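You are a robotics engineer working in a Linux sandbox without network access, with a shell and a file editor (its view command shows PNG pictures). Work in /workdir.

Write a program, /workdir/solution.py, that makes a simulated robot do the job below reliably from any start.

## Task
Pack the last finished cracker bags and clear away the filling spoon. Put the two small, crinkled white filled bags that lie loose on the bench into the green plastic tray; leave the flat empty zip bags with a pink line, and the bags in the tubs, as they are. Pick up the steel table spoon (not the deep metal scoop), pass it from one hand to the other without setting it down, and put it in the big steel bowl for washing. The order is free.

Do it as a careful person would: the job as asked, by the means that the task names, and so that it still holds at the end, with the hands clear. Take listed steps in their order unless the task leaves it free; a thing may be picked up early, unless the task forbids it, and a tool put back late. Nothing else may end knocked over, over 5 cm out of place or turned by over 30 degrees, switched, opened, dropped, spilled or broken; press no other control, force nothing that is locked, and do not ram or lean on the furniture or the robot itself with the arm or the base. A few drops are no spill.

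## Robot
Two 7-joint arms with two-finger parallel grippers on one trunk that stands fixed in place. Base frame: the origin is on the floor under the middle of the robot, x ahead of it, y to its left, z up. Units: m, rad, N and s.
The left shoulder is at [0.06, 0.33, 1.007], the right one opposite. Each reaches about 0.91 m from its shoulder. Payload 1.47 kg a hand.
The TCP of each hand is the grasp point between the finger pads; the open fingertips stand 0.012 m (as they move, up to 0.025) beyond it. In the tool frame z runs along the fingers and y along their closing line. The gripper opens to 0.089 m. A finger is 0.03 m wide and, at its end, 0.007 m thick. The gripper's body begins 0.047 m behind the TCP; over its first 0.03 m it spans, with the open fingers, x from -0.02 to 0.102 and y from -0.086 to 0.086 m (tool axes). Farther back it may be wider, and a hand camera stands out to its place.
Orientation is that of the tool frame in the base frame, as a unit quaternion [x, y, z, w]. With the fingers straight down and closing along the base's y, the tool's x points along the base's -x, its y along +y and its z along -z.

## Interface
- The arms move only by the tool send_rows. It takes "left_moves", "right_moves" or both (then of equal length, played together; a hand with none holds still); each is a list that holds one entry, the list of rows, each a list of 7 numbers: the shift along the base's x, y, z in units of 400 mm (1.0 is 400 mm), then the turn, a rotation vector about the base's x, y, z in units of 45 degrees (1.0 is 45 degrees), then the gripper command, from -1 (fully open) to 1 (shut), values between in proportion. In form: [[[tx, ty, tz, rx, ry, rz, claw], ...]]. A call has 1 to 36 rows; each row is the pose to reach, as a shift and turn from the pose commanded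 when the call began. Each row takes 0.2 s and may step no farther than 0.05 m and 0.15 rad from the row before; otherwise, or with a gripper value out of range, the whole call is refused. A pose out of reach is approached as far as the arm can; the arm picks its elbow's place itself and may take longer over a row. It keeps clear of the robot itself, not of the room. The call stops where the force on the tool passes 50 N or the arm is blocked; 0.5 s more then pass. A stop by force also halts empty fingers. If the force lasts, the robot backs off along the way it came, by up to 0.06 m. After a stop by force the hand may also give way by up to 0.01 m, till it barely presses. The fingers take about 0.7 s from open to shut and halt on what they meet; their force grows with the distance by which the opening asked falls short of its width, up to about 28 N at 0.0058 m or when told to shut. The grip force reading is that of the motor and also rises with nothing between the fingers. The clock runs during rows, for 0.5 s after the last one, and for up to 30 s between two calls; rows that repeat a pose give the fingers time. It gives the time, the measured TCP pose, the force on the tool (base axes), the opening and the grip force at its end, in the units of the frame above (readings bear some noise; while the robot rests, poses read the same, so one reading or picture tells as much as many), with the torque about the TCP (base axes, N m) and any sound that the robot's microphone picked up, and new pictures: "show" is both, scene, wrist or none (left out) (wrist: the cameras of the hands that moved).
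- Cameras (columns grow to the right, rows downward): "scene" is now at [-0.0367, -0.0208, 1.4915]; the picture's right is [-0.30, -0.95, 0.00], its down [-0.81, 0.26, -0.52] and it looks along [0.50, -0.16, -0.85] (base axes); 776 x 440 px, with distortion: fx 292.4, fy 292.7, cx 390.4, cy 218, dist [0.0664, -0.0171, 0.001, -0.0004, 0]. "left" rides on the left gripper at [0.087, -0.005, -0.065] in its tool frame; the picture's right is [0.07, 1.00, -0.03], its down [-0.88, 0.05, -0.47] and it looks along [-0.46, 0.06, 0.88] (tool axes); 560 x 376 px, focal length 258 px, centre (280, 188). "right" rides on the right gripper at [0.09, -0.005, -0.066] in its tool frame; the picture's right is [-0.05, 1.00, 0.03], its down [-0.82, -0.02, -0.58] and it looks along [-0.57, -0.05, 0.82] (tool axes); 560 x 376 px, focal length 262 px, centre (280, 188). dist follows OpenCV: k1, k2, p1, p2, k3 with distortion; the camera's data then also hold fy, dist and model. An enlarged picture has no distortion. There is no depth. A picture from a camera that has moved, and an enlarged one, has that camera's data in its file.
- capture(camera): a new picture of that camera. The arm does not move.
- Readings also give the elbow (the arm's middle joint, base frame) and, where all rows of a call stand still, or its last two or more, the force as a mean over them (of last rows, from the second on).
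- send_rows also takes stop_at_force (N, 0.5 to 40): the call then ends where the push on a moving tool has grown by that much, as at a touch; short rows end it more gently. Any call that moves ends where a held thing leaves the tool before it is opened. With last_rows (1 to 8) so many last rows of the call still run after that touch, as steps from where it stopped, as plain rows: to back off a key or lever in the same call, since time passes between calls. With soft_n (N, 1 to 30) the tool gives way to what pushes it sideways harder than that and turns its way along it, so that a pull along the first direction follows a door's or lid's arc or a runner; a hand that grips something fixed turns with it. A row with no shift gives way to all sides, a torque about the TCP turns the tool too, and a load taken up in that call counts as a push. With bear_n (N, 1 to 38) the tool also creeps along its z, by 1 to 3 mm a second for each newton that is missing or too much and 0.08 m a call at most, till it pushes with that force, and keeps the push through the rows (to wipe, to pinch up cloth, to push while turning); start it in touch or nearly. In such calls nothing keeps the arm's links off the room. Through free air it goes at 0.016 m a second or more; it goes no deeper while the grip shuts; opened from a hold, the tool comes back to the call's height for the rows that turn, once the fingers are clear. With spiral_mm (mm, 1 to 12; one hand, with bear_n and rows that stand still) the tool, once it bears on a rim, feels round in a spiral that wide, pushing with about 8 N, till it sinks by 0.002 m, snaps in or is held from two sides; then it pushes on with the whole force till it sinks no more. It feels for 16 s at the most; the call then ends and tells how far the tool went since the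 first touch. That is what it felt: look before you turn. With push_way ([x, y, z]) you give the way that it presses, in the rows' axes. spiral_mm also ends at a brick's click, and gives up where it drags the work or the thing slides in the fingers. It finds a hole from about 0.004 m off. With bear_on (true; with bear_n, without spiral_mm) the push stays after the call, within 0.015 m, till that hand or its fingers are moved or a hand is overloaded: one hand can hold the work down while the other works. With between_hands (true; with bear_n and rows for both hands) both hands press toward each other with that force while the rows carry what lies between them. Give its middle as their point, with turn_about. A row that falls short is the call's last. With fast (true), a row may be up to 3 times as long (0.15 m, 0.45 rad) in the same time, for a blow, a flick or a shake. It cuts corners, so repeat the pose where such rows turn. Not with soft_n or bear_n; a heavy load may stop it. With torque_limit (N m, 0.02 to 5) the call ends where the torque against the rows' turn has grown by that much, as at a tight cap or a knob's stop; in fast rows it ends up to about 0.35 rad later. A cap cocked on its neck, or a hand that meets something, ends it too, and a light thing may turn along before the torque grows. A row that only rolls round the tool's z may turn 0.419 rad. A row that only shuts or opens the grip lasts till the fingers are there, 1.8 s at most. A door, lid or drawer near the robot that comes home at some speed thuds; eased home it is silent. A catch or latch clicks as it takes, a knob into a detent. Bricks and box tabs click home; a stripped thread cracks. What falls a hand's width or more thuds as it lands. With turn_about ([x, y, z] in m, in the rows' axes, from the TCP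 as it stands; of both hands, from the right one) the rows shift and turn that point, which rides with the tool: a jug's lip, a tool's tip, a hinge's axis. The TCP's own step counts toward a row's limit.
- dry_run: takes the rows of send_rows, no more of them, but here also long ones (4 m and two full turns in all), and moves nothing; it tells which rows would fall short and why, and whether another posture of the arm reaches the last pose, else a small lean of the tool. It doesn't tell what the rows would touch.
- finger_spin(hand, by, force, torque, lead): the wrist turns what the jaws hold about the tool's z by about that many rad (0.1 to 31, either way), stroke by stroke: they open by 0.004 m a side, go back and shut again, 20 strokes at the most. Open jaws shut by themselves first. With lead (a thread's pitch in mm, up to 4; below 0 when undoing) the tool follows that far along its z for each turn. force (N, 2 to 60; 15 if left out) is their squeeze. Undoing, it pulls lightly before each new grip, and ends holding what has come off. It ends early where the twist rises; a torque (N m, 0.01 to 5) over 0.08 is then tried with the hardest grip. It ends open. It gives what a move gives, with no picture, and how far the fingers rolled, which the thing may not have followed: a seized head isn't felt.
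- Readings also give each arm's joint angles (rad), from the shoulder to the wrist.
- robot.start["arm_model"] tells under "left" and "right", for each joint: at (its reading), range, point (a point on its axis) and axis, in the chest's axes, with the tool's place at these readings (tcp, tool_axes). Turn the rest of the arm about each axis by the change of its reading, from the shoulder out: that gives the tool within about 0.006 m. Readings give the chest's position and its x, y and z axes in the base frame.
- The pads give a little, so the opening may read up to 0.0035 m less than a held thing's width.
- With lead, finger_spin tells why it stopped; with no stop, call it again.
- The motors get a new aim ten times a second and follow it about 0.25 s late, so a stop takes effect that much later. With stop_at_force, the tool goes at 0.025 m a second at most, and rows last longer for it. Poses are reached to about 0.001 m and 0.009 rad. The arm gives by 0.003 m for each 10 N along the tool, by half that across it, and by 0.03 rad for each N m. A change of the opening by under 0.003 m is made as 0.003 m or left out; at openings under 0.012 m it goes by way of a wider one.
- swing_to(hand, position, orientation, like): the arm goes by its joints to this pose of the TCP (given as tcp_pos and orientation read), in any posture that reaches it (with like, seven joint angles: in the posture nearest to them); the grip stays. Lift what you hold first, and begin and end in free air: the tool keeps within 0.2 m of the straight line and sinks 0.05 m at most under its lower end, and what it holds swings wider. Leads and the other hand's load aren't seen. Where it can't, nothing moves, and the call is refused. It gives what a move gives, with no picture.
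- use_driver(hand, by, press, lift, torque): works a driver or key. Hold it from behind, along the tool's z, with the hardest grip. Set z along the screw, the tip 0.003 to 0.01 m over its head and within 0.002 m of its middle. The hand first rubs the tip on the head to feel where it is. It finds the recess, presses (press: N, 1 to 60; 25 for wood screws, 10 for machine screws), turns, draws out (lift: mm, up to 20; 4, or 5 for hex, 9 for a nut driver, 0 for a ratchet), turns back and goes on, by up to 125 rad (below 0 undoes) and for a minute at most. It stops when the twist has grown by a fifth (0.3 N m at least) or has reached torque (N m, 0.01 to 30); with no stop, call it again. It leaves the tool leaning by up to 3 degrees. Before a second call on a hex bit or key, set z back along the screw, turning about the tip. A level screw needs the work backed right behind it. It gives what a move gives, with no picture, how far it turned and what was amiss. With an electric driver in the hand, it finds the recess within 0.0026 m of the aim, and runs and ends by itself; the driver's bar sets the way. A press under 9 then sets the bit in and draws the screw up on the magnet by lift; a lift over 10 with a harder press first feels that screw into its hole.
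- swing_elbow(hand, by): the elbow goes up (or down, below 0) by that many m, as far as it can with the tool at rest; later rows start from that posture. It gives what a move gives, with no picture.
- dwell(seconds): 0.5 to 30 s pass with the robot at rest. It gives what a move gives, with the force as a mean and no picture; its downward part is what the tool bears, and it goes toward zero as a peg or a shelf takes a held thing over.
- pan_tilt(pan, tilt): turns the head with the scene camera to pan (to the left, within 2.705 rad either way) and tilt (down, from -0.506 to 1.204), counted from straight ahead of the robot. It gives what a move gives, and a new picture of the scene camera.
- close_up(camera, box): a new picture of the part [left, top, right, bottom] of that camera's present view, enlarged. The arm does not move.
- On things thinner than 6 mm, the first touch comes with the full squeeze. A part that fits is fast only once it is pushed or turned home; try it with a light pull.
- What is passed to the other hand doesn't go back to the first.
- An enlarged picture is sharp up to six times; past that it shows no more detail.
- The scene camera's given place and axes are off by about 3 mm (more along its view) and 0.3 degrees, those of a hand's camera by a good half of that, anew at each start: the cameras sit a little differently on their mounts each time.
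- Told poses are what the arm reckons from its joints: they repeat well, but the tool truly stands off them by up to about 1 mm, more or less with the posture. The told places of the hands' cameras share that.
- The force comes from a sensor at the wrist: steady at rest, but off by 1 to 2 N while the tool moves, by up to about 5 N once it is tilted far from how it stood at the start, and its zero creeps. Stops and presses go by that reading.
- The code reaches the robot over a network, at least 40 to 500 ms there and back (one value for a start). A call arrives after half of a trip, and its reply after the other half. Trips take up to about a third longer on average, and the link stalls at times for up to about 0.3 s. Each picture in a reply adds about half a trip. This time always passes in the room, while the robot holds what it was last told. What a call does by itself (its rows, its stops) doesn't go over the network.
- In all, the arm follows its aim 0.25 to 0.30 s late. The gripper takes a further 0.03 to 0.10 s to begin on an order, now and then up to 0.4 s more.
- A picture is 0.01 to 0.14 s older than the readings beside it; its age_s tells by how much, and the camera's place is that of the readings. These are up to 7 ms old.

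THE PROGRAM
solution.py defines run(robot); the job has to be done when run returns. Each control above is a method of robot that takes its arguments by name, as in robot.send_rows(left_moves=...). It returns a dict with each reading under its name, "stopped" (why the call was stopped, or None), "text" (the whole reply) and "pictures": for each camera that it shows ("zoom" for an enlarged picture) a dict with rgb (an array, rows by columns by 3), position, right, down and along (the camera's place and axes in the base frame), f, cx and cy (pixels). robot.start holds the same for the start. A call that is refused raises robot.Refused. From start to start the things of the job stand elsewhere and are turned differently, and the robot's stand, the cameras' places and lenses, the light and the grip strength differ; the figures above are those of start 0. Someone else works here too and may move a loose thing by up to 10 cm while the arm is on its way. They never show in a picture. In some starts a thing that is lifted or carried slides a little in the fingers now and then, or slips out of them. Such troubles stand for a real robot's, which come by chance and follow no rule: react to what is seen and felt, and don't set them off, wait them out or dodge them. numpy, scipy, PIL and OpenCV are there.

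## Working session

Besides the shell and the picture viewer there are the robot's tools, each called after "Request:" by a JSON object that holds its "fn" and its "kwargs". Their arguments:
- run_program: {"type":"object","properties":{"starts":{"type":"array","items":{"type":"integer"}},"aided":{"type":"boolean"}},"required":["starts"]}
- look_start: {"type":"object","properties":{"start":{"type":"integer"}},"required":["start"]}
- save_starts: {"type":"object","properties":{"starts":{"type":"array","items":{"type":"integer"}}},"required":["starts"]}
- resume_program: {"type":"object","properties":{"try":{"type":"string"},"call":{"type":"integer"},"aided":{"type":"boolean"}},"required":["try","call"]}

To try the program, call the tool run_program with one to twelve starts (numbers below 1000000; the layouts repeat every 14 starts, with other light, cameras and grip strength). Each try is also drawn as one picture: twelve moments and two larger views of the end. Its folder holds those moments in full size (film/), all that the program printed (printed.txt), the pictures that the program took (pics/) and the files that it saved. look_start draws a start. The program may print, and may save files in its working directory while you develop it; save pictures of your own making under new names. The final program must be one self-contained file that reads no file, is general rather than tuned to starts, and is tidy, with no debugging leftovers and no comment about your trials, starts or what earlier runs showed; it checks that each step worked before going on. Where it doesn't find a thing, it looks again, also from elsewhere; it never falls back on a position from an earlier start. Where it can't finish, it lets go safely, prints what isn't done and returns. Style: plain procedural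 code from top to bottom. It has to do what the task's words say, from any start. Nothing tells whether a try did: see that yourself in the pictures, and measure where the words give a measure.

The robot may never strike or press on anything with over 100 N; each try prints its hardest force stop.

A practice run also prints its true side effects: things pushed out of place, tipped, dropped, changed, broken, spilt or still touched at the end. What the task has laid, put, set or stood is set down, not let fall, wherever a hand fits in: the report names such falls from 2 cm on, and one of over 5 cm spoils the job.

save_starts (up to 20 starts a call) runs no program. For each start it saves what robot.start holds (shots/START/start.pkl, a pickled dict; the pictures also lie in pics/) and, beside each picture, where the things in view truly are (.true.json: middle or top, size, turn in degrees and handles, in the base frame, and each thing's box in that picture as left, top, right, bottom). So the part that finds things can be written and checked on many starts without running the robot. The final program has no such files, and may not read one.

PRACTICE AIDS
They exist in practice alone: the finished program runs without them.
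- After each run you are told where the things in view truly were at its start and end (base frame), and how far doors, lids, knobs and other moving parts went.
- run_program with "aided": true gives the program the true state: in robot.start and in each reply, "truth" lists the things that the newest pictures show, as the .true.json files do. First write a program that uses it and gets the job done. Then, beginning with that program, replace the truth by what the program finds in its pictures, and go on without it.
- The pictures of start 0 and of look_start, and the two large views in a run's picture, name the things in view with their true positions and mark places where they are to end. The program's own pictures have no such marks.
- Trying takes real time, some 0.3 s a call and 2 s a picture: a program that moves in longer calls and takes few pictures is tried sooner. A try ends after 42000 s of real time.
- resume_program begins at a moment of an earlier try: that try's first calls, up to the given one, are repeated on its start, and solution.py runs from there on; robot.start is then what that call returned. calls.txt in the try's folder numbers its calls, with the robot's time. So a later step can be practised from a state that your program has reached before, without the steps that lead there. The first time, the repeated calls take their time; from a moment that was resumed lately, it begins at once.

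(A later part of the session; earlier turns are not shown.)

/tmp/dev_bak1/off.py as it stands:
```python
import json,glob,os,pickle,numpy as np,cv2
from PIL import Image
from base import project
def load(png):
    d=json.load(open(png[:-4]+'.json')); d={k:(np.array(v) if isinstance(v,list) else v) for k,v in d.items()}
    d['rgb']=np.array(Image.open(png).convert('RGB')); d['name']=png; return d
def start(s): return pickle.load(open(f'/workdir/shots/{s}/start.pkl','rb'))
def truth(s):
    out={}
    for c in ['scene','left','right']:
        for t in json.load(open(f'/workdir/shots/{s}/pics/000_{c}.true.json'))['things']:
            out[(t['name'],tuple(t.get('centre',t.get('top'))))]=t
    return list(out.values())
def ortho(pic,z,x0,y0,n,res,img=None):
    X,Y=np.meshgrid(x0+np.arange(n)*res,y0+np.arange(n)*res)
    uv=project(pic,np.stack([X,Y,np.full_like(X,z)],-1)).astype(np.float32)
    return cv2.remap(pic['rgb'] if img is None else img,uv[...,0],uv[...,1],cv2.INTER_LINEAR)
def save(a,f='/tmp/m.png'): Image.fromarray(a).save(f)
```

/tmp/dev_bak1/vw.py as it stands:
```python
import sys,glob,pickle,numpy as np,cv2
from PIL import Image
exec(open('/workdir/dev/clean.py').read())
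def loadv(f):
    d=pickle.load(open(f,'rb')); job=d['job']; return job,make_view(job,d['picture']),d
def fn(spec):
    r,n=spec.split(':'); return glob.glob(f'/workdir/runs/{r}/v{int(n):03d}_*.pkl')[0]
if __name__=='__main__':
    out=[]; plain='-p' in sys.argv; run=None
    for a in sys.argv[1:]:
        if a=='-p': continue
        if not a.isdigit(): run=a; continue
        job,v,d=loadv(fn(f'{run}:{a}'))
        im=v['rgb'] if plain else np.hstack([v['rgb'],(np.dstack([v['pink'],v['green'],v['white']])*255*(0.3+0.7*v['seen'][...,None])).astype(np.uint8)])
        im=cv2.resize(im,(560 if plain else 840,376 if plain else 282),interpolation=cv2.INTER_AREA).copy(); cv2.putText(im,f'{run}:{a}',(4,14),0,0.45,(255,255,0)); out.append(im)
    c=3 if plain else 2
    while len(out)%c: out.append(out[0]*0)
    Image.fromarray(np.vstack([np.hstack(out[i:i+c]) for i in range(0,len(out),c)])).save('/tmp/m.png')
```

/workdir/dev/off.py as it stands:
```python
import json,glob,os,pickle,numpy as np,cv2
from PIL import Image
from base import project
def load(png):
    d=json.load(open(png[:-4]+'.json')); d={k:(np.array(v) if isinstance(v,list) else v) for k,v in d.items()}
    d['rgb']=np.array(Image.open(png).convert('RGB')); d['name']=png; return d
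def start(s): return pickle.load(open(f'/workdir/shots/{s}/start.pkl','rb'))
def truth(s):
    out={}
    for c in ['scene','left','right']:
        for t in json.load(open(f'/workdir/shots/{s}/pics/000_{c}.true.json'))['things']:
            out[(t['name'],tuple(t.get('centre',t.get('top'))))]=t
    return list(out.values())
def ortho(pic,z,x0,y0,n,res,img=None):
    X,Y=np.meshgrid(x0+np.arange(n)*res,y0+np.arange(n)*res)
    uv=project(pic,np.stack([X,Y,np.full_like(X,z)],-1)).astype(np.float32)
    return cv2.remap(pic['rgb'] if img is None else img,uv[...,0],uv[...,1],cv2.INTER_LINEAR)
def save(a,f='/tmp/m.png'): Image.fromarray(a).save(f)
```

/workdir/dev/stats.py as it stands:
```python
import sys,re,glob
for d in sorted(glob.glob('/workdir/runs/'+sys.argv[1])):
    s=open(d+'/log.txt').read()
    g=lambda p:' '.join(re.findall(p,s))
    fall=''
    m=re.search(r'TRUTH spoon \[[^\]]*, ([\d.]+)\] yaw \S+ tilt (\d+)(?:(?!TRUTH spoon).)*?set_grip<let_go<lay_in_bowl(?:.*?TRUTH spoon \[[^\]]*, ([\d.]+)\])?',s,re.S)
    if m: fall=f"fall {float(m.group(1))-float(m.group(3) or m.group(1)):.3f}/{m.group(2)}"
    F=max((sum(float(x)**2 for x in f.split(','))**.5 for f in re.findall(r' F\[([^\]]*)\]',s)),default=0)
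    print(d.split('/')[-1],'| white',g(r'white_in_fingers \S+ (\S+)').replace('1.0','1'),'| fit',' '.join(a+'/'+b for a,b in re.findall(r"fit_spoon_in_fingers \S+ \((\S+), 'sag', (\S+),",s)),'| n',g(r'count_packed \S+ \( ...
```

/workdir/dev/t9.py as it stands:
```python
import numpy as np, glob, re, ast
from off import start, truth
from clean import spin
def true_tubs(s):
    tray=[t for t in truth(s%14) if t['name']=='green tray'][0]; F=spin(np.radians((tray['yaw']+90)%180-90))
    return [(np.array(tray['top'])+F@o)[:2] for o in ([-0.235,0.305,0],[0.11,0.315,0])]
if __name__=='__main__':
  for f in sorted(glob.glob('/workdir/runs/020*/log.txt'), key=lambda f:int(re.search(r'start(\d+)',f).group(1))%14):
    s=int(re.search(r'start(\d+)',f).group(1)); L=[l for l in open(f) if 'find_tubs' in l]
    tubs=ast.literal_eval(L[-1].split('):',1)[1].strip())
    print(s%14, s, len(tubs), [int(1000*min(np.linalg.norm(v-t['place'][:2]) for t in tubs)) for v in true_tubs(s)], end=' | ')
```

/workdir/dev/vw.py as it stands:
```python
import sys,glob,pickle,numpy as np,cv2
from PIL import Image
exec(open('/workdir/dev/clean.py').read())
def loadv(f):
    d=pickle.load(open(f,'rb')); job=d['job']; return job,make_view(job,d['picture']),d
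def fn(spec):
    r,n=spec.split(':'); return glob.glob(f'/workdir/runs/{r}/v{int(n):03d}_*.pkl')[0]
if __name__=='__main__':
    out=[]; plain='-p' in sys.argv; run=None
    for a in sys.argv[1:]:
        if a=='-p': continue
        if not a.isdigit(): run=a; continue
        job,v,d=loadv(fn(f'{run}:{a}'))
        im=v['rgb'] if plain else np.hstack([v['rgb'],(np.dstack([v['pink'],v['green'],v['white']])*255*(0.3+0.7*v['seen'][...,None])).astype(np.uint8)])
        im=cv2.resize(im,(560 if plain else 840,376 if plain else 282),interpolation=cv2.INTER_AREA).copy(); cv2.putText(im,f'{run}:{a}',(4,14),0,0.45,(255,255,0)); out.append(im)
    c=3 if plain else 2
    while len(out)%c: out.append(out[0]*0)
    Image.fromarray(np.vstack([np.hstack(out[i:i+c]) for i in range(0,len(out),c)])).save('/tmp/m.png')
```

```bash
cd /workdir/dev && sed -i 's/01\[0158\]/020/' t9.py && python t9.py; echo; grep -h "small clear" ../runs/020*/log.txt | cut -c1-90; python stats.py '020*' | cut -c1-220
```

```text
1 43 2 [73, 32] | 3 45 2 [70, 41] | 4 46 2 [44, 10] | 5 47 2 [20, 26] | 6 34 2 [9, 34] | 8 50 2 [7, 38] | 9 51 2 [3, 66] | 10 66 2 [7, 46] | 10 94 2 [2, 40] | 10 122 2 [4, 42] | 11 109 2 [7, 42] | 13 69 2 [50, 24] | 
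        TRUTH small clear tub [0.714, 0.585, 0.851] yaw -39.0 tilt 0
        TRUTH small clear tub [0.601, 0.756, 0.851] yaw -41.0 tilt 0
020_start109 | white 1 1 1 1 | fit 0.73/3 0.74/3 | n 312 629 | edges 0.00459 fall 0.000/16 | F 3 3 3 3 3 3 3 1 8 8 8 8 8
020_start122 | white 1 1 1 1 | fit 0.67/3 0.68/3 | n 319 622 | edges 0.00503 fall 0.000/19 | F 4 3 4 3 3 2 3 2 9 9 9 9 9
020_start34 | white 1 1 1 1 | fit 0.89/0 0.64/3 | n 325 656 | edges 0.00072 fall 0.014/29 | F 1 
020_start43 | white 1 1 1 1 | fit 0.8/0 0.67/6 | n 317 621 | edges 0.00122 fall 0.014/25 | F 2 
020_start45 | white 1 1 1 1 | fit 0.85/0 0.71/0 | n 976 960 | edges 0.00099 fall 0.012/20 | F 3 
020_start46 | white 1 1 1 1 | fit 0.82/0 0.67/3 | n 327 656 | edges 0.00082 fall 0.014/25 | F 1 
020_start47 | white 1 1 1 1 | fit 0.75/3 0.71/6 | n 974 636 | edges 0.00099 fall 0.005/25 | F 2 
020_start50 | white 1 1 1 1 | fit 0.71/6 0.66/6 | n 448 730 | edges 0.00087 fall 0.001/17 | F 2 
020_start51 | white 0.91 0.75 1 1 | fit 0.82/0 0.59/6 | n 327 640 | edges 0.00092 fall 0.010/35 | F 1 
020_start66 | white 1 1 1 1 | fit 0.59/-12 0.74/3 0.54/6 | n 324 635 | edges 0.00108 fall 0.004/95 | F 4 3 4 3 3 8 8 8 8 8 8 6
020_start69 | white 1 1 1 0.87 | fit 0.17/-12 0.82/0 0.69/6 | n 320 1078 | edges 0.00175 fall 0.015/29 | F 1 
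020_start94 | white 1 1 1 1 | fit 0.71/3 0.51/-12 0.49/3 0.52/6 | n 315 615 | edges 0.00247 fall 0.003/16 | F 4 4 4 4 4 4 4 6 6 6 6 1
```

```bash
cd /workdir/dev && for s in 45 47 50; do grep -B4 count_packed\ \( ../runs/020_start$s/log.txt | grep -o "#[0-9]* t=[0-9.]* capture"; done; python vw.py -p 020_start69 26 50 53 63 020_start45 $(grep -B4 "count_packed (" ../runs/020_start45/log.txt | grep -o "#[0-9]* t=[0-9.]* capture" | sed 's/#//; s/ .*//') 020_start47 $(grep -B4 "count_packed (" ../runs/020_start47/log.txt | grep -o "#[0-9]* t=[0-9.]* capture" | sed 's/#//; s/ .*//' | head -1) 020_start50 $(grep -B4 "count_packed (" ../runs/020_start50/log.txt | grep -o "#[0-9]* t=[0-9.]* capture" | sed 's/#//; s/ .*//' | head -1)  020_start51 $(grep -B1 "white_in_fingers (0.0s): 0.75" ../runs/020_start51/log.txt | grep -o "#[0-9]* t=[0-9.]* capture" | sed 's/#//; s/ .*//' | head -1)
```

```text
#35 t=113.8 capture
#60 t=162.8 capture
#36 t=121.9 capture
#62 t=177.3 capture
#35 t=108.0 capture
#61 t=162.2 capture
```

View /tmp/m.png

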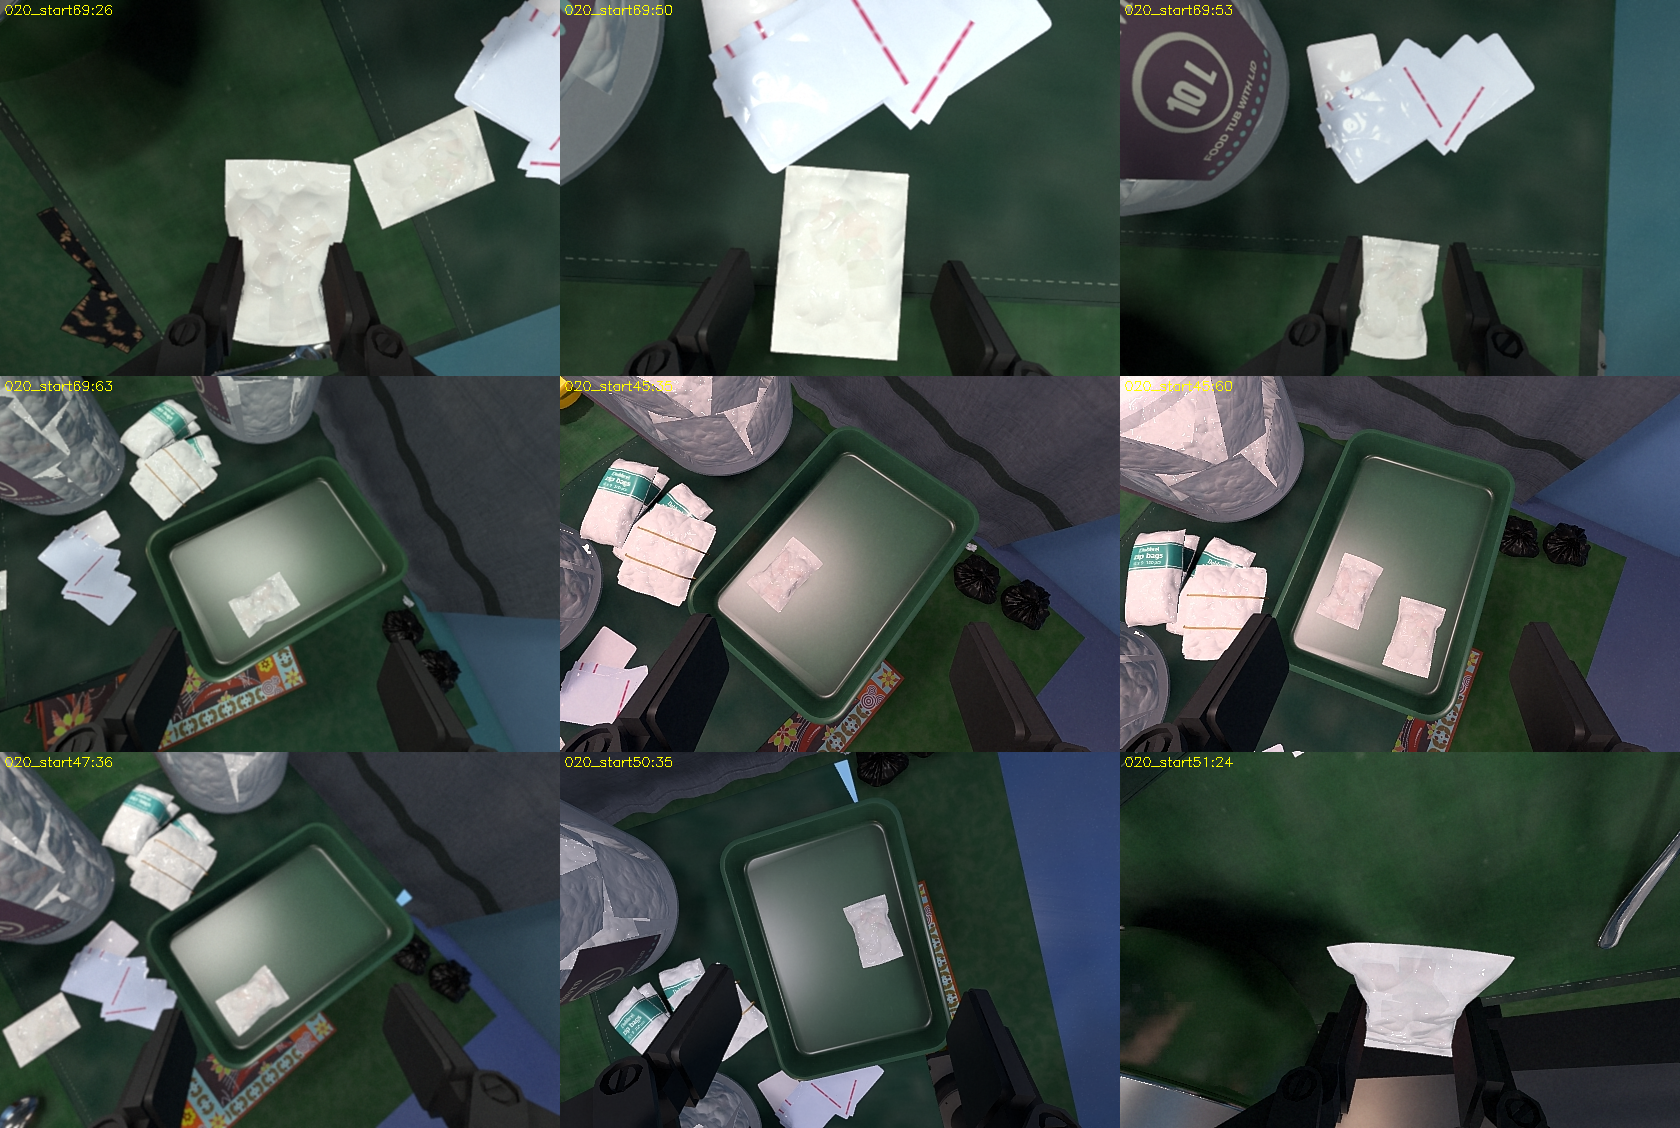

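```bash
cd /workdir/dev; ls; wc -l p*.py; cat build.sh; cat p1_head.py
```

```text
bak
base.py
brief.py
build.sh
clean.py
data.py
e1.py
e2.py
e3.py
edit.py
ev1.py
ev2.py
ev3.py
ev_hand.py
flat.py
kin.py
mock.py
mv.py
new1.py
new2.py
off.py
p1_head.py
p2_arm.py
p3_see.py
p4_job.py
p9_log.py
seg.py
stats.py
t1.py
t2.py
t3.py
t4.py
t5.py
t6.py
t7.py
t8.py
t9.py
tilts.py
vw.py
x_dry.py
x_wad.py
x_wad2.py
   96 p1_head.py
  339 p2_arm.py
  350 p3_see.py
  595 p4_job.py
   62 p9_log.py
 1442 total
#!/bin/bash
cd /workdir/dev
python - "$@" <<'PY'
import sys
parts=[open(f).read().strip('\n') for f in ('p1_head.py','p2_arm.py','p3_see.py','p4_job.py')]
s='\n\n\n'.join(parts)+'\n'
open('clean.py','w').write(s)
if 'final' not in sys.argv: s+=open('p9_log.py').read()
for a in sys.argv[1:]:
    if a.endswith('.py'): s+=open(a).read()
open('../solution.py','w').write(s); compile(s,'solution.py','exec'); print(len(s.splitlines()),'lines')
PY
"""Pack the two loose cracker bags into the tray, hand the spoon over and lay it in the steel bowl.

Things are found by matching their outlines in pictures flattened onto level planes. Moves are
chosen on a model of the arms (a chain of balls) that is kept clear of the tubs, bowl and tray.
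Every grasp is aimed from a fresh close look, gets its height by touch and is checked afterwards.
"""
import contextlib
import itertools

import cv2
import numpy as np
from scipy.spatial.transform import Rotation

HANDS = ("left", "right")
OTHER = {"left": "right", "right": "left"}
UP = np.array([0.0, 0.0, 1.0])
FULL_OPENING = 0.089
EASY_REACH, FULL_REACH = 0.75, 0.82
NO_LOAD = np.zeros((0, 4))
FELL_SHORT = "the arm fell short"

# Nominal shapes of the things (m); heights count from the bench top.
BENCH_GUESS = 0.72
BAG_LENGTH, BAG_WIDTH, BAG_SEAM = 0.092, 0.062, 0.010
TRAY_LENGTH, TRAY_WIDTH, TRAY_RIM, TRAY_FLOOR = 0.340, 0.241, 0.045, 0.004
TUB_RADIUS, TUB_FOOT, TUB_RIM = 0.133, 0.110, 0.245
BOWL_RADIUS, BOWL_RIM = 0.130, 0.122
BOWL_WALL = np.array([(0.0, 0.004), (0.044, 0.004), (0.065, 0.017), (0.090, 0.042),  # radius, height
                      (0.105, 0.070), (0.123, 0.122)])
SPOON = np.array([(-0.094, 0.003, 0.003), (-0.088, 0.006, 0.003), (-0.070, 0.006, 0.003),  # along, half
                  (-0.040, 0.005, 0.006), (0.000, 0.004, 0.012), (0.030, 0.003, 0.016),  # width, height
                  (0.038, 0.008, 0.015), (0.045, 0.015, 0.014), (0.055, 0.019, 0.014),
                  (0.064, 0.019, 0.014), (0.075, 0.017, 0.014), (0.087, 0.011, 0.014),
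                  (0.094, 0.003, 0.014)])

# Finger openings and grip places (m); the places count along the spoon, from its middle toward its head.
BAG_OPENING, BAG_GRIP, BAG_RELEASE = 0.084, 0.040, 0.070
SPOON_OPENING, HANDLE_OPENING, SPOON_RELEASE = 0.040, 0.045, 0.030
HEAD, NECK, HANDLE, HANDLE_DEPTH = 0.064, 0.008, -0.052, 0.004
STAND_OFF = 0.07
RIM_OPENING, RIM_GRIP, RIM_LEAN = 0.050, (0.112, 0.096), np.radians(26)


class Failed(Exception):
    """A step did not work; the message says which."""


class Missing(Failed):
    """A thing can't be found from anywhere."""


# ---------------------------------------------------------------- geometry

def level(azimuth):
    """Level unit vectors that point toward the given azimuths."""
    azimuth = np.asarray(azimuth, float)
    return np.stack([np.cos(azimuth), np.sin(azimuth), np.zeros_like(azimuth)], -1)


def spin(yaw, pitch=0.0, roll=0.0):
    """Rotation matrices from turns about z, then the new y, then the new x."""
    return Rotation.from_euler("ZYX", np.stack(np.broadcast_arrays(yaw, pitch, roll), -1)).as_matrix()


def hand_down(azimuth, lean=0.0):
    """Tool orientations with the fingers down and the camera toward the azimuth; a lean raises the camera."""
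    return spin(azimuth, -np.asarray(lean), np.pi)


def every(*choices):
    """All combinations of the choices, one array for each."""
    return np.array(list(itertools.product(*choices)), float).T


def apart(a, b):
    """Level distance between points."""
    return np.linalg.norm(np.asarray(a)[..., :2] - np.asarray(b)[..., :2], axis=-1)


def at_height(places, height):
    """The points at a height over or under some places."""
    return np.insert(np.asarray(places, float)[..., :2], 2, height, axis=-1)


def angle_between(a, b):
    return Rotation.from_matrix(a @ np.swapaxes(b, -1, -2)).magnitude()


def blend(start, goal, shares, long_way=False):
    """Orientations between two: the least tilt, and a turn about the vertical (either way round)."""
    change = Rotation.from_matrix(goal @ start.T)
    yaw = 2 * np.arctan2(*change.as_quat(canonical=True)[2:])
    tilt = (Rotation.from_rotvec(-yaw * UP) * change).as_rotvec()
    if long_way:
        yaw -= np.copysign(2 * np.pi, yaw)
    return spin(shares * yaw) @ Rotation.from_rotvec(shares[:, None] * tilt).as_matrix() @ start
```

```bash
cd /workdir/dev; cat p3_see.py
```

```text
# ---------------------------------------------------------------- seeing

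def ramp(values, low, high):
    return np.clip((values - low) / (high - low), 0, 1)


def project(view, points):
    """Pixel places of points; those outside the lens's field land off the picture."""
    offsets = points - view["position"]
    depth = offsets @ view["along"]
    in_field = depth > 0.45 * np.linalg.norm(offsets, axis=-1)
    x, y = (offsets @ view[axis] / np.where(in_field, depth, 1) for axis in ("right", "down"))
    k1, k2, p1, p2, k3 = view["dist"]
    r2 = x * x + y * y
    gain = 1 + r2 * (k1 + r2 * (k2 + r2 * k3))
    column = view["cx"] + view["f"] * (x * gain + 2 * p1 * x * y + p2 * (r2 + 2 * x * x))
    row = view["cy"] + view["fy"] * (y * gain + 2 * p2 * x * y + p1 * (r2 + 2 * y * y))
    return np.where(in_field[..., None], np.stack([column, row], -1), -9).astype(np.float32)


def make_view(job, picture):
    """A picture with its colour classes, and a mask of the pixels that the robot doesn't hide."""
    view = {"fy": picture["f"], "dist": np.zeros(5), **picture}
    height, width = view["rgb"].shape[:2]
    pixels = np.stack(np.meshgrid(np.arange(width), np.arange(height)), -1).astype(np.float32)
    matrix = np.array([[view["f"], 0, view["cx"]], [0, view["fy"], view["cy"]], [0, 0, 1]])
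    plane = cv2.undistortPoints(pixels.reshape(-1, 1, 2), matrix, np.array(view["dist"], float))
    rays = plane.reshape(height, width, 2) @ np.array([view["right"], view["down"]]) + view["along"]
    rays = (rays / np.linalg.norm(rays, axis=2, keepdims=True)).astype(np.float32)
    seen = np.ones((height, width), bool)
    for hand in HANDS:
        for centre, radius in zip(*balls_now(job, hand)):
            offset = (centre - view["position"]).astype(np.float32)
            distance = np.linalg.norm(offset)
            if distance > 1.1 * radius + 0.03:
                seen &= rays @ offset < np.sqrt(distance ** 2 - (1.1 * radius + 0.002) ** 2)
    colour = cv2.GaussianBlur(view["rgb"].astype(np.float32), (0, 0), 0.7)
    tone = np.log(colour + 12)
    red, green, blue = np.moveaxis(tone, 2, 0)
    view["seen"], view["tone"] = seen.astype(np.float32), tone
    view["green"] = ramp(green - (red + blue) / 2, 0.12, 0.24)
    view["grey"] = ramp(np.ptp(tone, axis=2), 0.45, 0.30) * ramp(colour.mean(2), 45, 70) * (1 - view["green"])
    view["white"] = ramp(colour.min(2), 85, 120) * ramp(np.ptp(tone, axis=2), 0.45, 0.30)
    redness = red - green
    view["pink"] = ramp(redness - cv2.medianBlur(redness, 5), 0.03, 0.08) * ramp(colour[..., 0], 110, 140)
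    return view


def look(job, camera):
    return make_view(job, command(job, "capture", camera=camera)["pictures"][camera])


def look_with_head(job, target):
    offset = target - job["head"]
    tilt = np.clip(np.arctan2(-offset[2], np.hypot(offset[0], offset[1])), -0.5, 1.2)
    command(job, "pan_tilt", pan=float(np.arctan2(offset[1], offset[0])), tilt=float(tilt))
    return look(job, "scene")


def look_from_above(job, hand, target, distance=0.45):
    """Bring a hand's camera over a place, as steeply as the arm allows, and take a picture."""
    lens, sight = job["cameras"][hand]
    yaw, lean, distances = every(np.radians(np.arange(0, 360, 20)), np.radians(np.arange(-45, 76, 15)),
                                 distance + np.array([0, 0.08, 0.16, 0.28]))
    turns = hand_down(yaw, lean)
    sights = turns @ sight
    positions = target - distances[:, None] * sights - turns @ lens
    cost = strain(job, hand, positions, turns) + np.arccos(-sights[:, 2]) + 2 * distances + 0.3 * np.abs(lean)
    cost[positions[:, 2] < target[2] + distance - 0.13] = np.inf
    travel(job, hand, positions, turns, cost, "to a viewpoint")
    return look(job, hand)


def make_grid(centre, half, cell):
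    steps = np.arange(-round(half / cell), round(half / cell) + 1) * cell
    return np.stack(np.meshgrid(centre[0] + steps, centre[1] + steps), -1)


def flatten(view, grid, height, *layers):
    """Layers of a view as they appear on a level grid at a height."""
    pixels = project(view, at_height(grid, height))
    return [cv2.remap(view[layer], pixels, None, cv2.INTER_LINEAR) for layer in layers]


def correlate(image, kernel):
    return cv2.filter2D(image.astype(np.float32), -1, kernel.astype(np.float32), borderType=cv2.BORDER_CONSTANT)


def mean_under(image, kernel):
    return correlate(image, kernel / kernel.sum())


def kernel_axes(reach, cell, yaw):
    """Coordinates along and across a turned shape, for the cells of a kernel."""
    grid = make_grid((0, 0), reach, cell)
    return grid @ level(yaw)[:2], grid @ level(yaw + np.pi / 2)[:2]


def box_distance(along, across, length, width, corner=0.0):
    """Signed distance to the outline of a rectangle with round corners."""
    u, v = np.abs(along) - length / 2 + corner, np.abs(across) - width / 2 + corner
    return np.hypot(np.maximum(u, 0), np.maximum(v, 0)) + np.minimum(np.maximum(u, v), 0) - corner


def share_of(views, grid, cell, height, layer, radius):
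    """How much of the disc round each cell has a colour class, over all views."""
    total = weight = 0
    for view in views:
        values, seen = flatten(view, grid, height, layer, "seen")
        total, weight = total + values * seen, weight + seen
    disc = np.hypot(*kernel_axes(radius, cell, 0)) <= radius
    return mean_under(total, disc) / (mean_under(weight, disc) + 0.05)


def edge_field(views, grid, height, contrast):
    """Edges on a level grid, as complex numbers with twice their angle, and how many views see each cell."""
    edges = weight = 0
    for view in views:
        tone, seen = flatten(view, grid, height, "tone", "seen")
        seen = cv2.erode((seen > 0.99).astype(np.float32), np.ones((5, 5)))
        tone = cv2.GaussianBlur(tone, (0, 0), 0.8)
        doubled = (((cv2.Sobel(tone, -1, 1, 0) + 1j * cv2.Sobel(tone, -1, 0, 1)) / 8) ** 2).mean(2)
        edges, weight = edges + seen * doubled / (np.abs(doubled) + contrast ** 2), weight + seen
    return edges, weight


def outline_band(distance, cell):
    return ramp(np.abs(distance), 1.2 * cell, 0)


def outline_match(edges, distance, cell, part=1.0):
    """How well edges follow (a part of) the outline whose signed distance is given."""
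    band = outline_band(distance, cell) * part
    kernel = band / band.sum() * np.exp(2j * np.arctan2(*np.gradient(distance)))
    return correlate(edges.real, kernel.real) + correlate(edges.imag, kernel.imag)


def rim_scores(views, grid, cell, height, shapes, contrast=0.06):
    """For each shape (length, width, corner, yaw) and cell: how well the views' edges follow that rim."""
    edges, weight = edge_field(views, grid, height, contrast)
    scores = []
    for length, width, corner, yaw in shapes:
        distance = box_distance(*kernel_axes(np.hypot(length, width) / 2, cell, yaw), length, width, corner)
        scores.append(outline_match(edges, distance, cell) / (mean_under(weight, outline_band(distance, cell)) + 0.7))
    return np.array(scores)


def best_of(scores, grid):
    """The highest score, with the index of its shape and its place on the grid."""
    shape, row, column = np.unravel_index(scores.argmax(), scores.shape)
    return float(scores.max()), shape, grid[row, column]


def fit_rim(score_rims, views, near, heights, shapes):
    """The best fitting rim close to a place, as score, level place, height and shape."""
    grid = make_grid(near, 0.04 + max(shape[0] for shape in shapes) * 0.62, 0.003)
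    fits = []
    for height in heights:
        score, shape, place = best_of(score_rims(views, grid, 0.003, height, shapes) * (apart(grid, near) < 0.04), grid)
        fits.append((score, place, height, shapes[shape]))
    return max(fits, key=lambda fit: fit[0])


def circles(*radii):
    return [(2 * radius, 2 * radius, radius, 0.0) for radius in radii]


def bowl_scores(views, grid, cell, rim, shapes):
    return rim_scores(views, grid, cell, rim, shapes, contrast=0.15)


def find_bowl(job, views, centre, half):
    """The steel bowl: a round rim with grey inside it. Several views also tell its height."""
    grid, rim = make_grid(centre, half, 0.006), job["bench"] + BOWL_RIM
    scores = bowl_scores(views, grid, 0.006, rim, circles(0.97 * BOWL_RADIUS, 1.02 * BOWL_RADIUS))
    scores *= ramp(share_of(views, grid, 0.006, rim, "grey", 0.11), 0.1, 0.5)
    heights = [rim] if len(views) == 1 else rim + np.linspace(-0.016, 0.016, 9)
    score, place, height, _ = fit_rim(bowl_scores, views, best_of(scores, grid)[2], heights,
                                      circles(*BOWL_RADIUS * np.linspace(0.94, 1.06, 7)))
    if min(score, scores.max()) < 0.16:
        return None
    return {"place": np.append(place, height - BOWL_RIM), "held by": None}


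def tray_scores(views, grid, cell, rim, shapes):
    """The mean match of the tray's rim and of the outline of its floor."""
    floors = [(length - 0.029, width - 0.029, 0.015, yaw) for length, width, _, yaw in shapes]
    return (rim_scores(views, grid, cell, rim, shapes, contrast=0.035)
            + rim_scores(views, grid, cell, rim - TRAY_RIM + TRAY_FLOOR, floors, contrast=0.035)) / 2


def find_tray(job, views, centre, half):
    """The tray: a rectangular rim and floor with green inside."""
    grid, rim = make_grid(centre, half, 0.006), job["bench"] + TRAY_RIM
    shapes = [(TRAY_LENGTH, TRAY_WIDTH, 0.03, yaw) for yaw in np.radians(np.arange(0, 180, 4))]
    scores = tray_scores(views, grid, 0.006, rim, shapes)
    scores *= ramp(share_of(views, grid, 0.006, rim, "green", 0.13), 0.05, 0.3)
    _, shape, near = best_of(scores, grid)
    shapes = [(scale * TRAY_LENGTH, scale * TRAY_WIDTH, 0.03, shapes[shape][3] + turn)
              for scale in (0.96, 0.98, 1.0, 1.02, 1.04) for turn in np.radians([-2, -1, 0, 1, 2])]
    score, place, _, shape = fit_rim(tray_scores, views, near, rim + np.array([-0.004, 0, 0.004]), shapes)
    if min(score, scores.max()) < 0.2:
        return None
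    return {"place": np.append(place, job["bench"]), "size": np.array(shape[:2]), "yaw": shape[3]}


def find_tubs(job, views, centre, half):
    """The tall tubs: round rims high over the bench, with white below them."""
    grid, bench = make_grid(centre, half, 0.006), job["bench"]
    scores = np.vstack([rim_scores(views, grid, 0.006, bench + TUB_RIM + rise, circles(TUB_RADIUS))
                        for rise in (-0.01, 0.01)])
    scores *= ramp(share_of(views, grid, 0.006, bench + TUB_RIM - 0.03, "white", 0.09), 0.1, 0.6)
    scores *= ramp(share_of(views, grid, 0.006, bench + 0.04, "grey", 0.09), 0.2, 0.7)
    if job["bowl"]:
        scores *= apart(grid, job["bowl"]["place"]) > 0.2
    tubs = []
    while len(tubs) < 3 and scores.max() > 0.13:
        heights, shapes = bench + TUB_RIM + np.linspace(-0.02, 0.03, 6), circles(*np.linspace(0.125, 0.149, 5))
        _, place, height, shape = fit_rim(rim_scores, views, best_of(scores, grid)[2], heights, shapes)
        tubs.append({"place": np.append(place, bench), "radius": max(shape[2], TUB_RADIUS), "rim": height - bench})
        scores *= apart(grid, place) > 0.22
    return tubs


def open_to_view(job, view, grid, height):
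    """Which cells of a grid are not behind or in a tub or the bowl."""
    vessels = [(tub["place"], TUB_FOOT, tub["radius"], tub["rim"]) for tub in job["tubs"]]
    if job["bowl"]:
        vessels.append((job["bowl"]["place"], 0.06, BOWL_RADIUS + 0.004, BOWL_RIM))
    free = np.ones(grid.shape[:2], bool)
    for place, foot, top, rim in vessels:
        for part in np.linspace(0, 1, 9):
            share = (place[2] + part * rim - height) / (view["position"][2] - height)
            if share < 1:
                free &= apart(grid + share * (view["position"][:2] - grid), place) > foot + part * (top - foot)
    return free


def bag_scores(job, view, grid, cell, yaws):
    """For each turn and cell, the match of a filled bag: a white rectangle of its size without a pink line."""
    height = job["bench"] + BAG_SEAM
    white, pink, seen = flatten(view, grid, height, "white", "pink", "seen")
    seen = cv2.erode(((seen > 0.99) & open_to_view(job, view, grid, height)).astype(np.float32), np.ones((3, 3)))
    slopes = np.gradient(white) * seen
    scores = []
    for yaw in yaws:
        distance = box_distance(*kernel_axes(0.066, cell, yaw), BAG_LENGTH, BAG_WIDTH)
        inward = -ramp(np.abs(distance), 0.009, 0.001) * np.gradient(distance) / (2 * BAG_LENGTH + 2 * BAG_WIDTH)
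        flaws = mean_under((2 * (1 - white) + 10 * pink) * seen, distance < -0.007)
        scores.append(sum(map(correlate, slopes, inward)) - flaws)
    return np.array(scores)


def head_distance(along, across):
    """Roughly, the signed distance to the outline of the spoon's oval head."""
    return (np.hypot(along / 0.030, across / 0.0195) - 1) * 0.023


def spoon_scores(job, view, grid, cell, yaws):
    """For each turn and cell, the match of the spoon: a glinting oval head and a thin handle, on green."""
    height = job["bench"] + SPOON[-1, 2]
    edges = edge_field([view], grid, height, 0.04)[0] * open_to_view(job, view, grid, height)
    red, green, blue = np.moveaxis(flatten(view, grid, height, "tone")[0], 2, 0)
    greenness, reddish = np.clip(green - (red + blue) / 2, -0.05, 0.25), ramp(red - green, 0.15, 0.3)
    scores = []
    for yaw in yaws:
        along, across = kernel_axes(0.1, cell, yaw)
        head = head_distance(along - HEAD, across)
        handle = np.abs(across) - np.interp(along, SPOON[:, 0], SPOON[:, 1])
        stem = np.abs(along + 0.03) < 0.058
        on_head, on_handle, beside = head < -0.003, stem & (handle < 0), stem & (np.abs(handle - 0.008) < 0.004)
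        ground = np.minimum(mean_under(greenness, beside & (across > 0)), mean_under(greenness, beside & (across < 0)))
        shoulders = (np.abs(head - 0.012) < 0.005) & (along < 0.06) & (np.abs(across) > 0.012)
        glints, clutter = (mean_under(np.abs(edges), area) for area in (on_head, shoulders))
        score = 2 * ramp(glints, 0.2, 0.7) * ramp(glints - clutter, 0.1, 0.4)
        for outline, part, area in ((head, 1.0, on_head), (handle, stem, on_handle)):
            score *= np.sqrt(np.maximum(outline_match(edges, outline, cell, part), 0))
            score *= ramp(ground - mean_under(greenness, area), 0, 0.12) * ramp(mean_under(reddish, area), 0.4, 0.1)
        scores.append(score)
    return np.array(scores)


def over_tray(job, places, margin=0.0):
    return (np.abs(in_tray_frame(job["tray"], places)[..., :2]) < job["tray"]["size"] / 2 - margin).all(-1)


def find_loose(job, name, view, centre, half, least=0.62):
    """The bags or spoons that a view shows outside the tray and within reach, best first."""
    score_shapes, span = {"bag": (bag_scores, 180), "spoon": (spoon_scores, 360)}[name]
    grid, yaws = make_grid(centre, half, 0.0035), np.radians(np.arange(0, span, 5))
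    reach = np.min([apart(grid, arm["shoulder"]) for arm in job["arms"].values()], 0)
    scores = score_shapes(job, view, grid, 0.0035, yaws) * (reach < 0.86) * ~over_tray(job, at_height(grid, 0.0))
    hits = []
    for _ in range(3):
        score, shape, near = best_of(scores, grid)
        if score < least / 3:
            break
        scores *= apart(grid, near) > 0.04
        fine, turns = make_grid(near, 0.115, 0.0015), yaws[shape] + np.radians(np.arange(-4, 5))
        score, shape, place = best_of(score_shapes(job, view, fine, 0.0015, turns) * (apart(fine, near) < 0.015), fine)
        if score > least:
            hits.append({"place": at_height(place, job["bench"]), "yaw": turns[shape], "score": score})
    return sorted(hits, key=lambda hit: -hit["score"])


def view_from(view, position, turn, grip):
    """A view in the frame of a held thing, given the tool's pose in the room and in that frame."""
    frame = turn @ grip[1].T
    axes = {axis: view[axis] @ frame for axis in ("right", "down", "along")}
    return {**view, **axes, "position": (view["position"] - position) @ frame + grip[0]}


def fit_spoon_in_fingers(view, position, turn):
    """The best match of the spoon's head in front of a hand's fingers, and the tool's pose in the spoon's frame."""
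    grid, head = make_grid((HEAD, 0), 0.075, 0.0015), head_distance(*kernel_axes(0.045, 0.0015, 0))
    fits = []
    for tool in hand_down(0, np.radians(np.arange(-21, 76, 3))):
        offset = np.array([NECK - 0.015, 0, 0.013]) - tool @ [-0.015, 0, 0.012]
        edges, _ = edge_field([view_from(view, position, turn, (offset, tool))], grid, SPOON[-1, 2], 0.04)
        glints, clutter = (mean_under(np.abs(edges), area) for area in (head < 0, np.abs(head - 0.008) < 0.003))
        scores = (outline_match(edges, head, 0.0015) + glints / 2 - clutter) * (np.abs(grid[..., 1]) < 0.007)
        score, _, place = best_of(scores[None], grid)
        fits.append((score, (offset + [HEAD - place[0], 0, 0], tool)))
    return max(fits, key=lambda fit: fit[0])


def white_in_fingers(view, position, turn):
    """How much of the space between a hand's fingertips is white."""
    x, y, z = every(np.linspace(-0.025, 0.025, 12), np.linspace(-0.01, 0.01, 5), [0.016])
    pixels = project(view, position + np.column_stack([x, y, z])[None] @ turn.T)
    return cv2.remap(view["white"], pixels, None, cv2.INTER_LINEAR).mean()


def white_in_tray(job, view):
    """The places on the tray's floor that something white covers, one for each 4 mm square."""
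    grid = make_grid(job["tray"]["place"], 0.22, 0.004)
    places = at_height(grid, job["bench"])
    white, tone, seen = flatten(view, grid, job["bench"] + TRAY_FLOOR + BAG_SEAM, "white", "tone", "seen")
    tone = cv2.medianBlur(tone.min(2), 3) * over_tray(job, places, 0.012)
    bright = (white * seen > 0.5) & (tone > tone.max() - 0.3)
    return places[cv2.morphologyEx(bright.astype(np.uint8), cv2.MORPH_OPEN, np.ones((5, 5))) > 0]


def new_edges_in_bowl(job, before, after):
    """The area of the bowl's inside where a view shows edges that an earlier one from the same place doesn't."""
    place = job["bowl"]["place"]
    grid = make_grid(place, 0.09, 0.0015)
    (old, seen), (new, _) = (edge_field([view], grid, place[2] + 0.03, 0.06) for view in (before, after))
    gain = np.abs(new) - cv2.dilate(np.abs(old), np.ones((5, 5)))
    return np.count_nonzero((gain * seen > 0.3) & (apart(grid, place) < 0.075)) * 0.0015 ** 2
```

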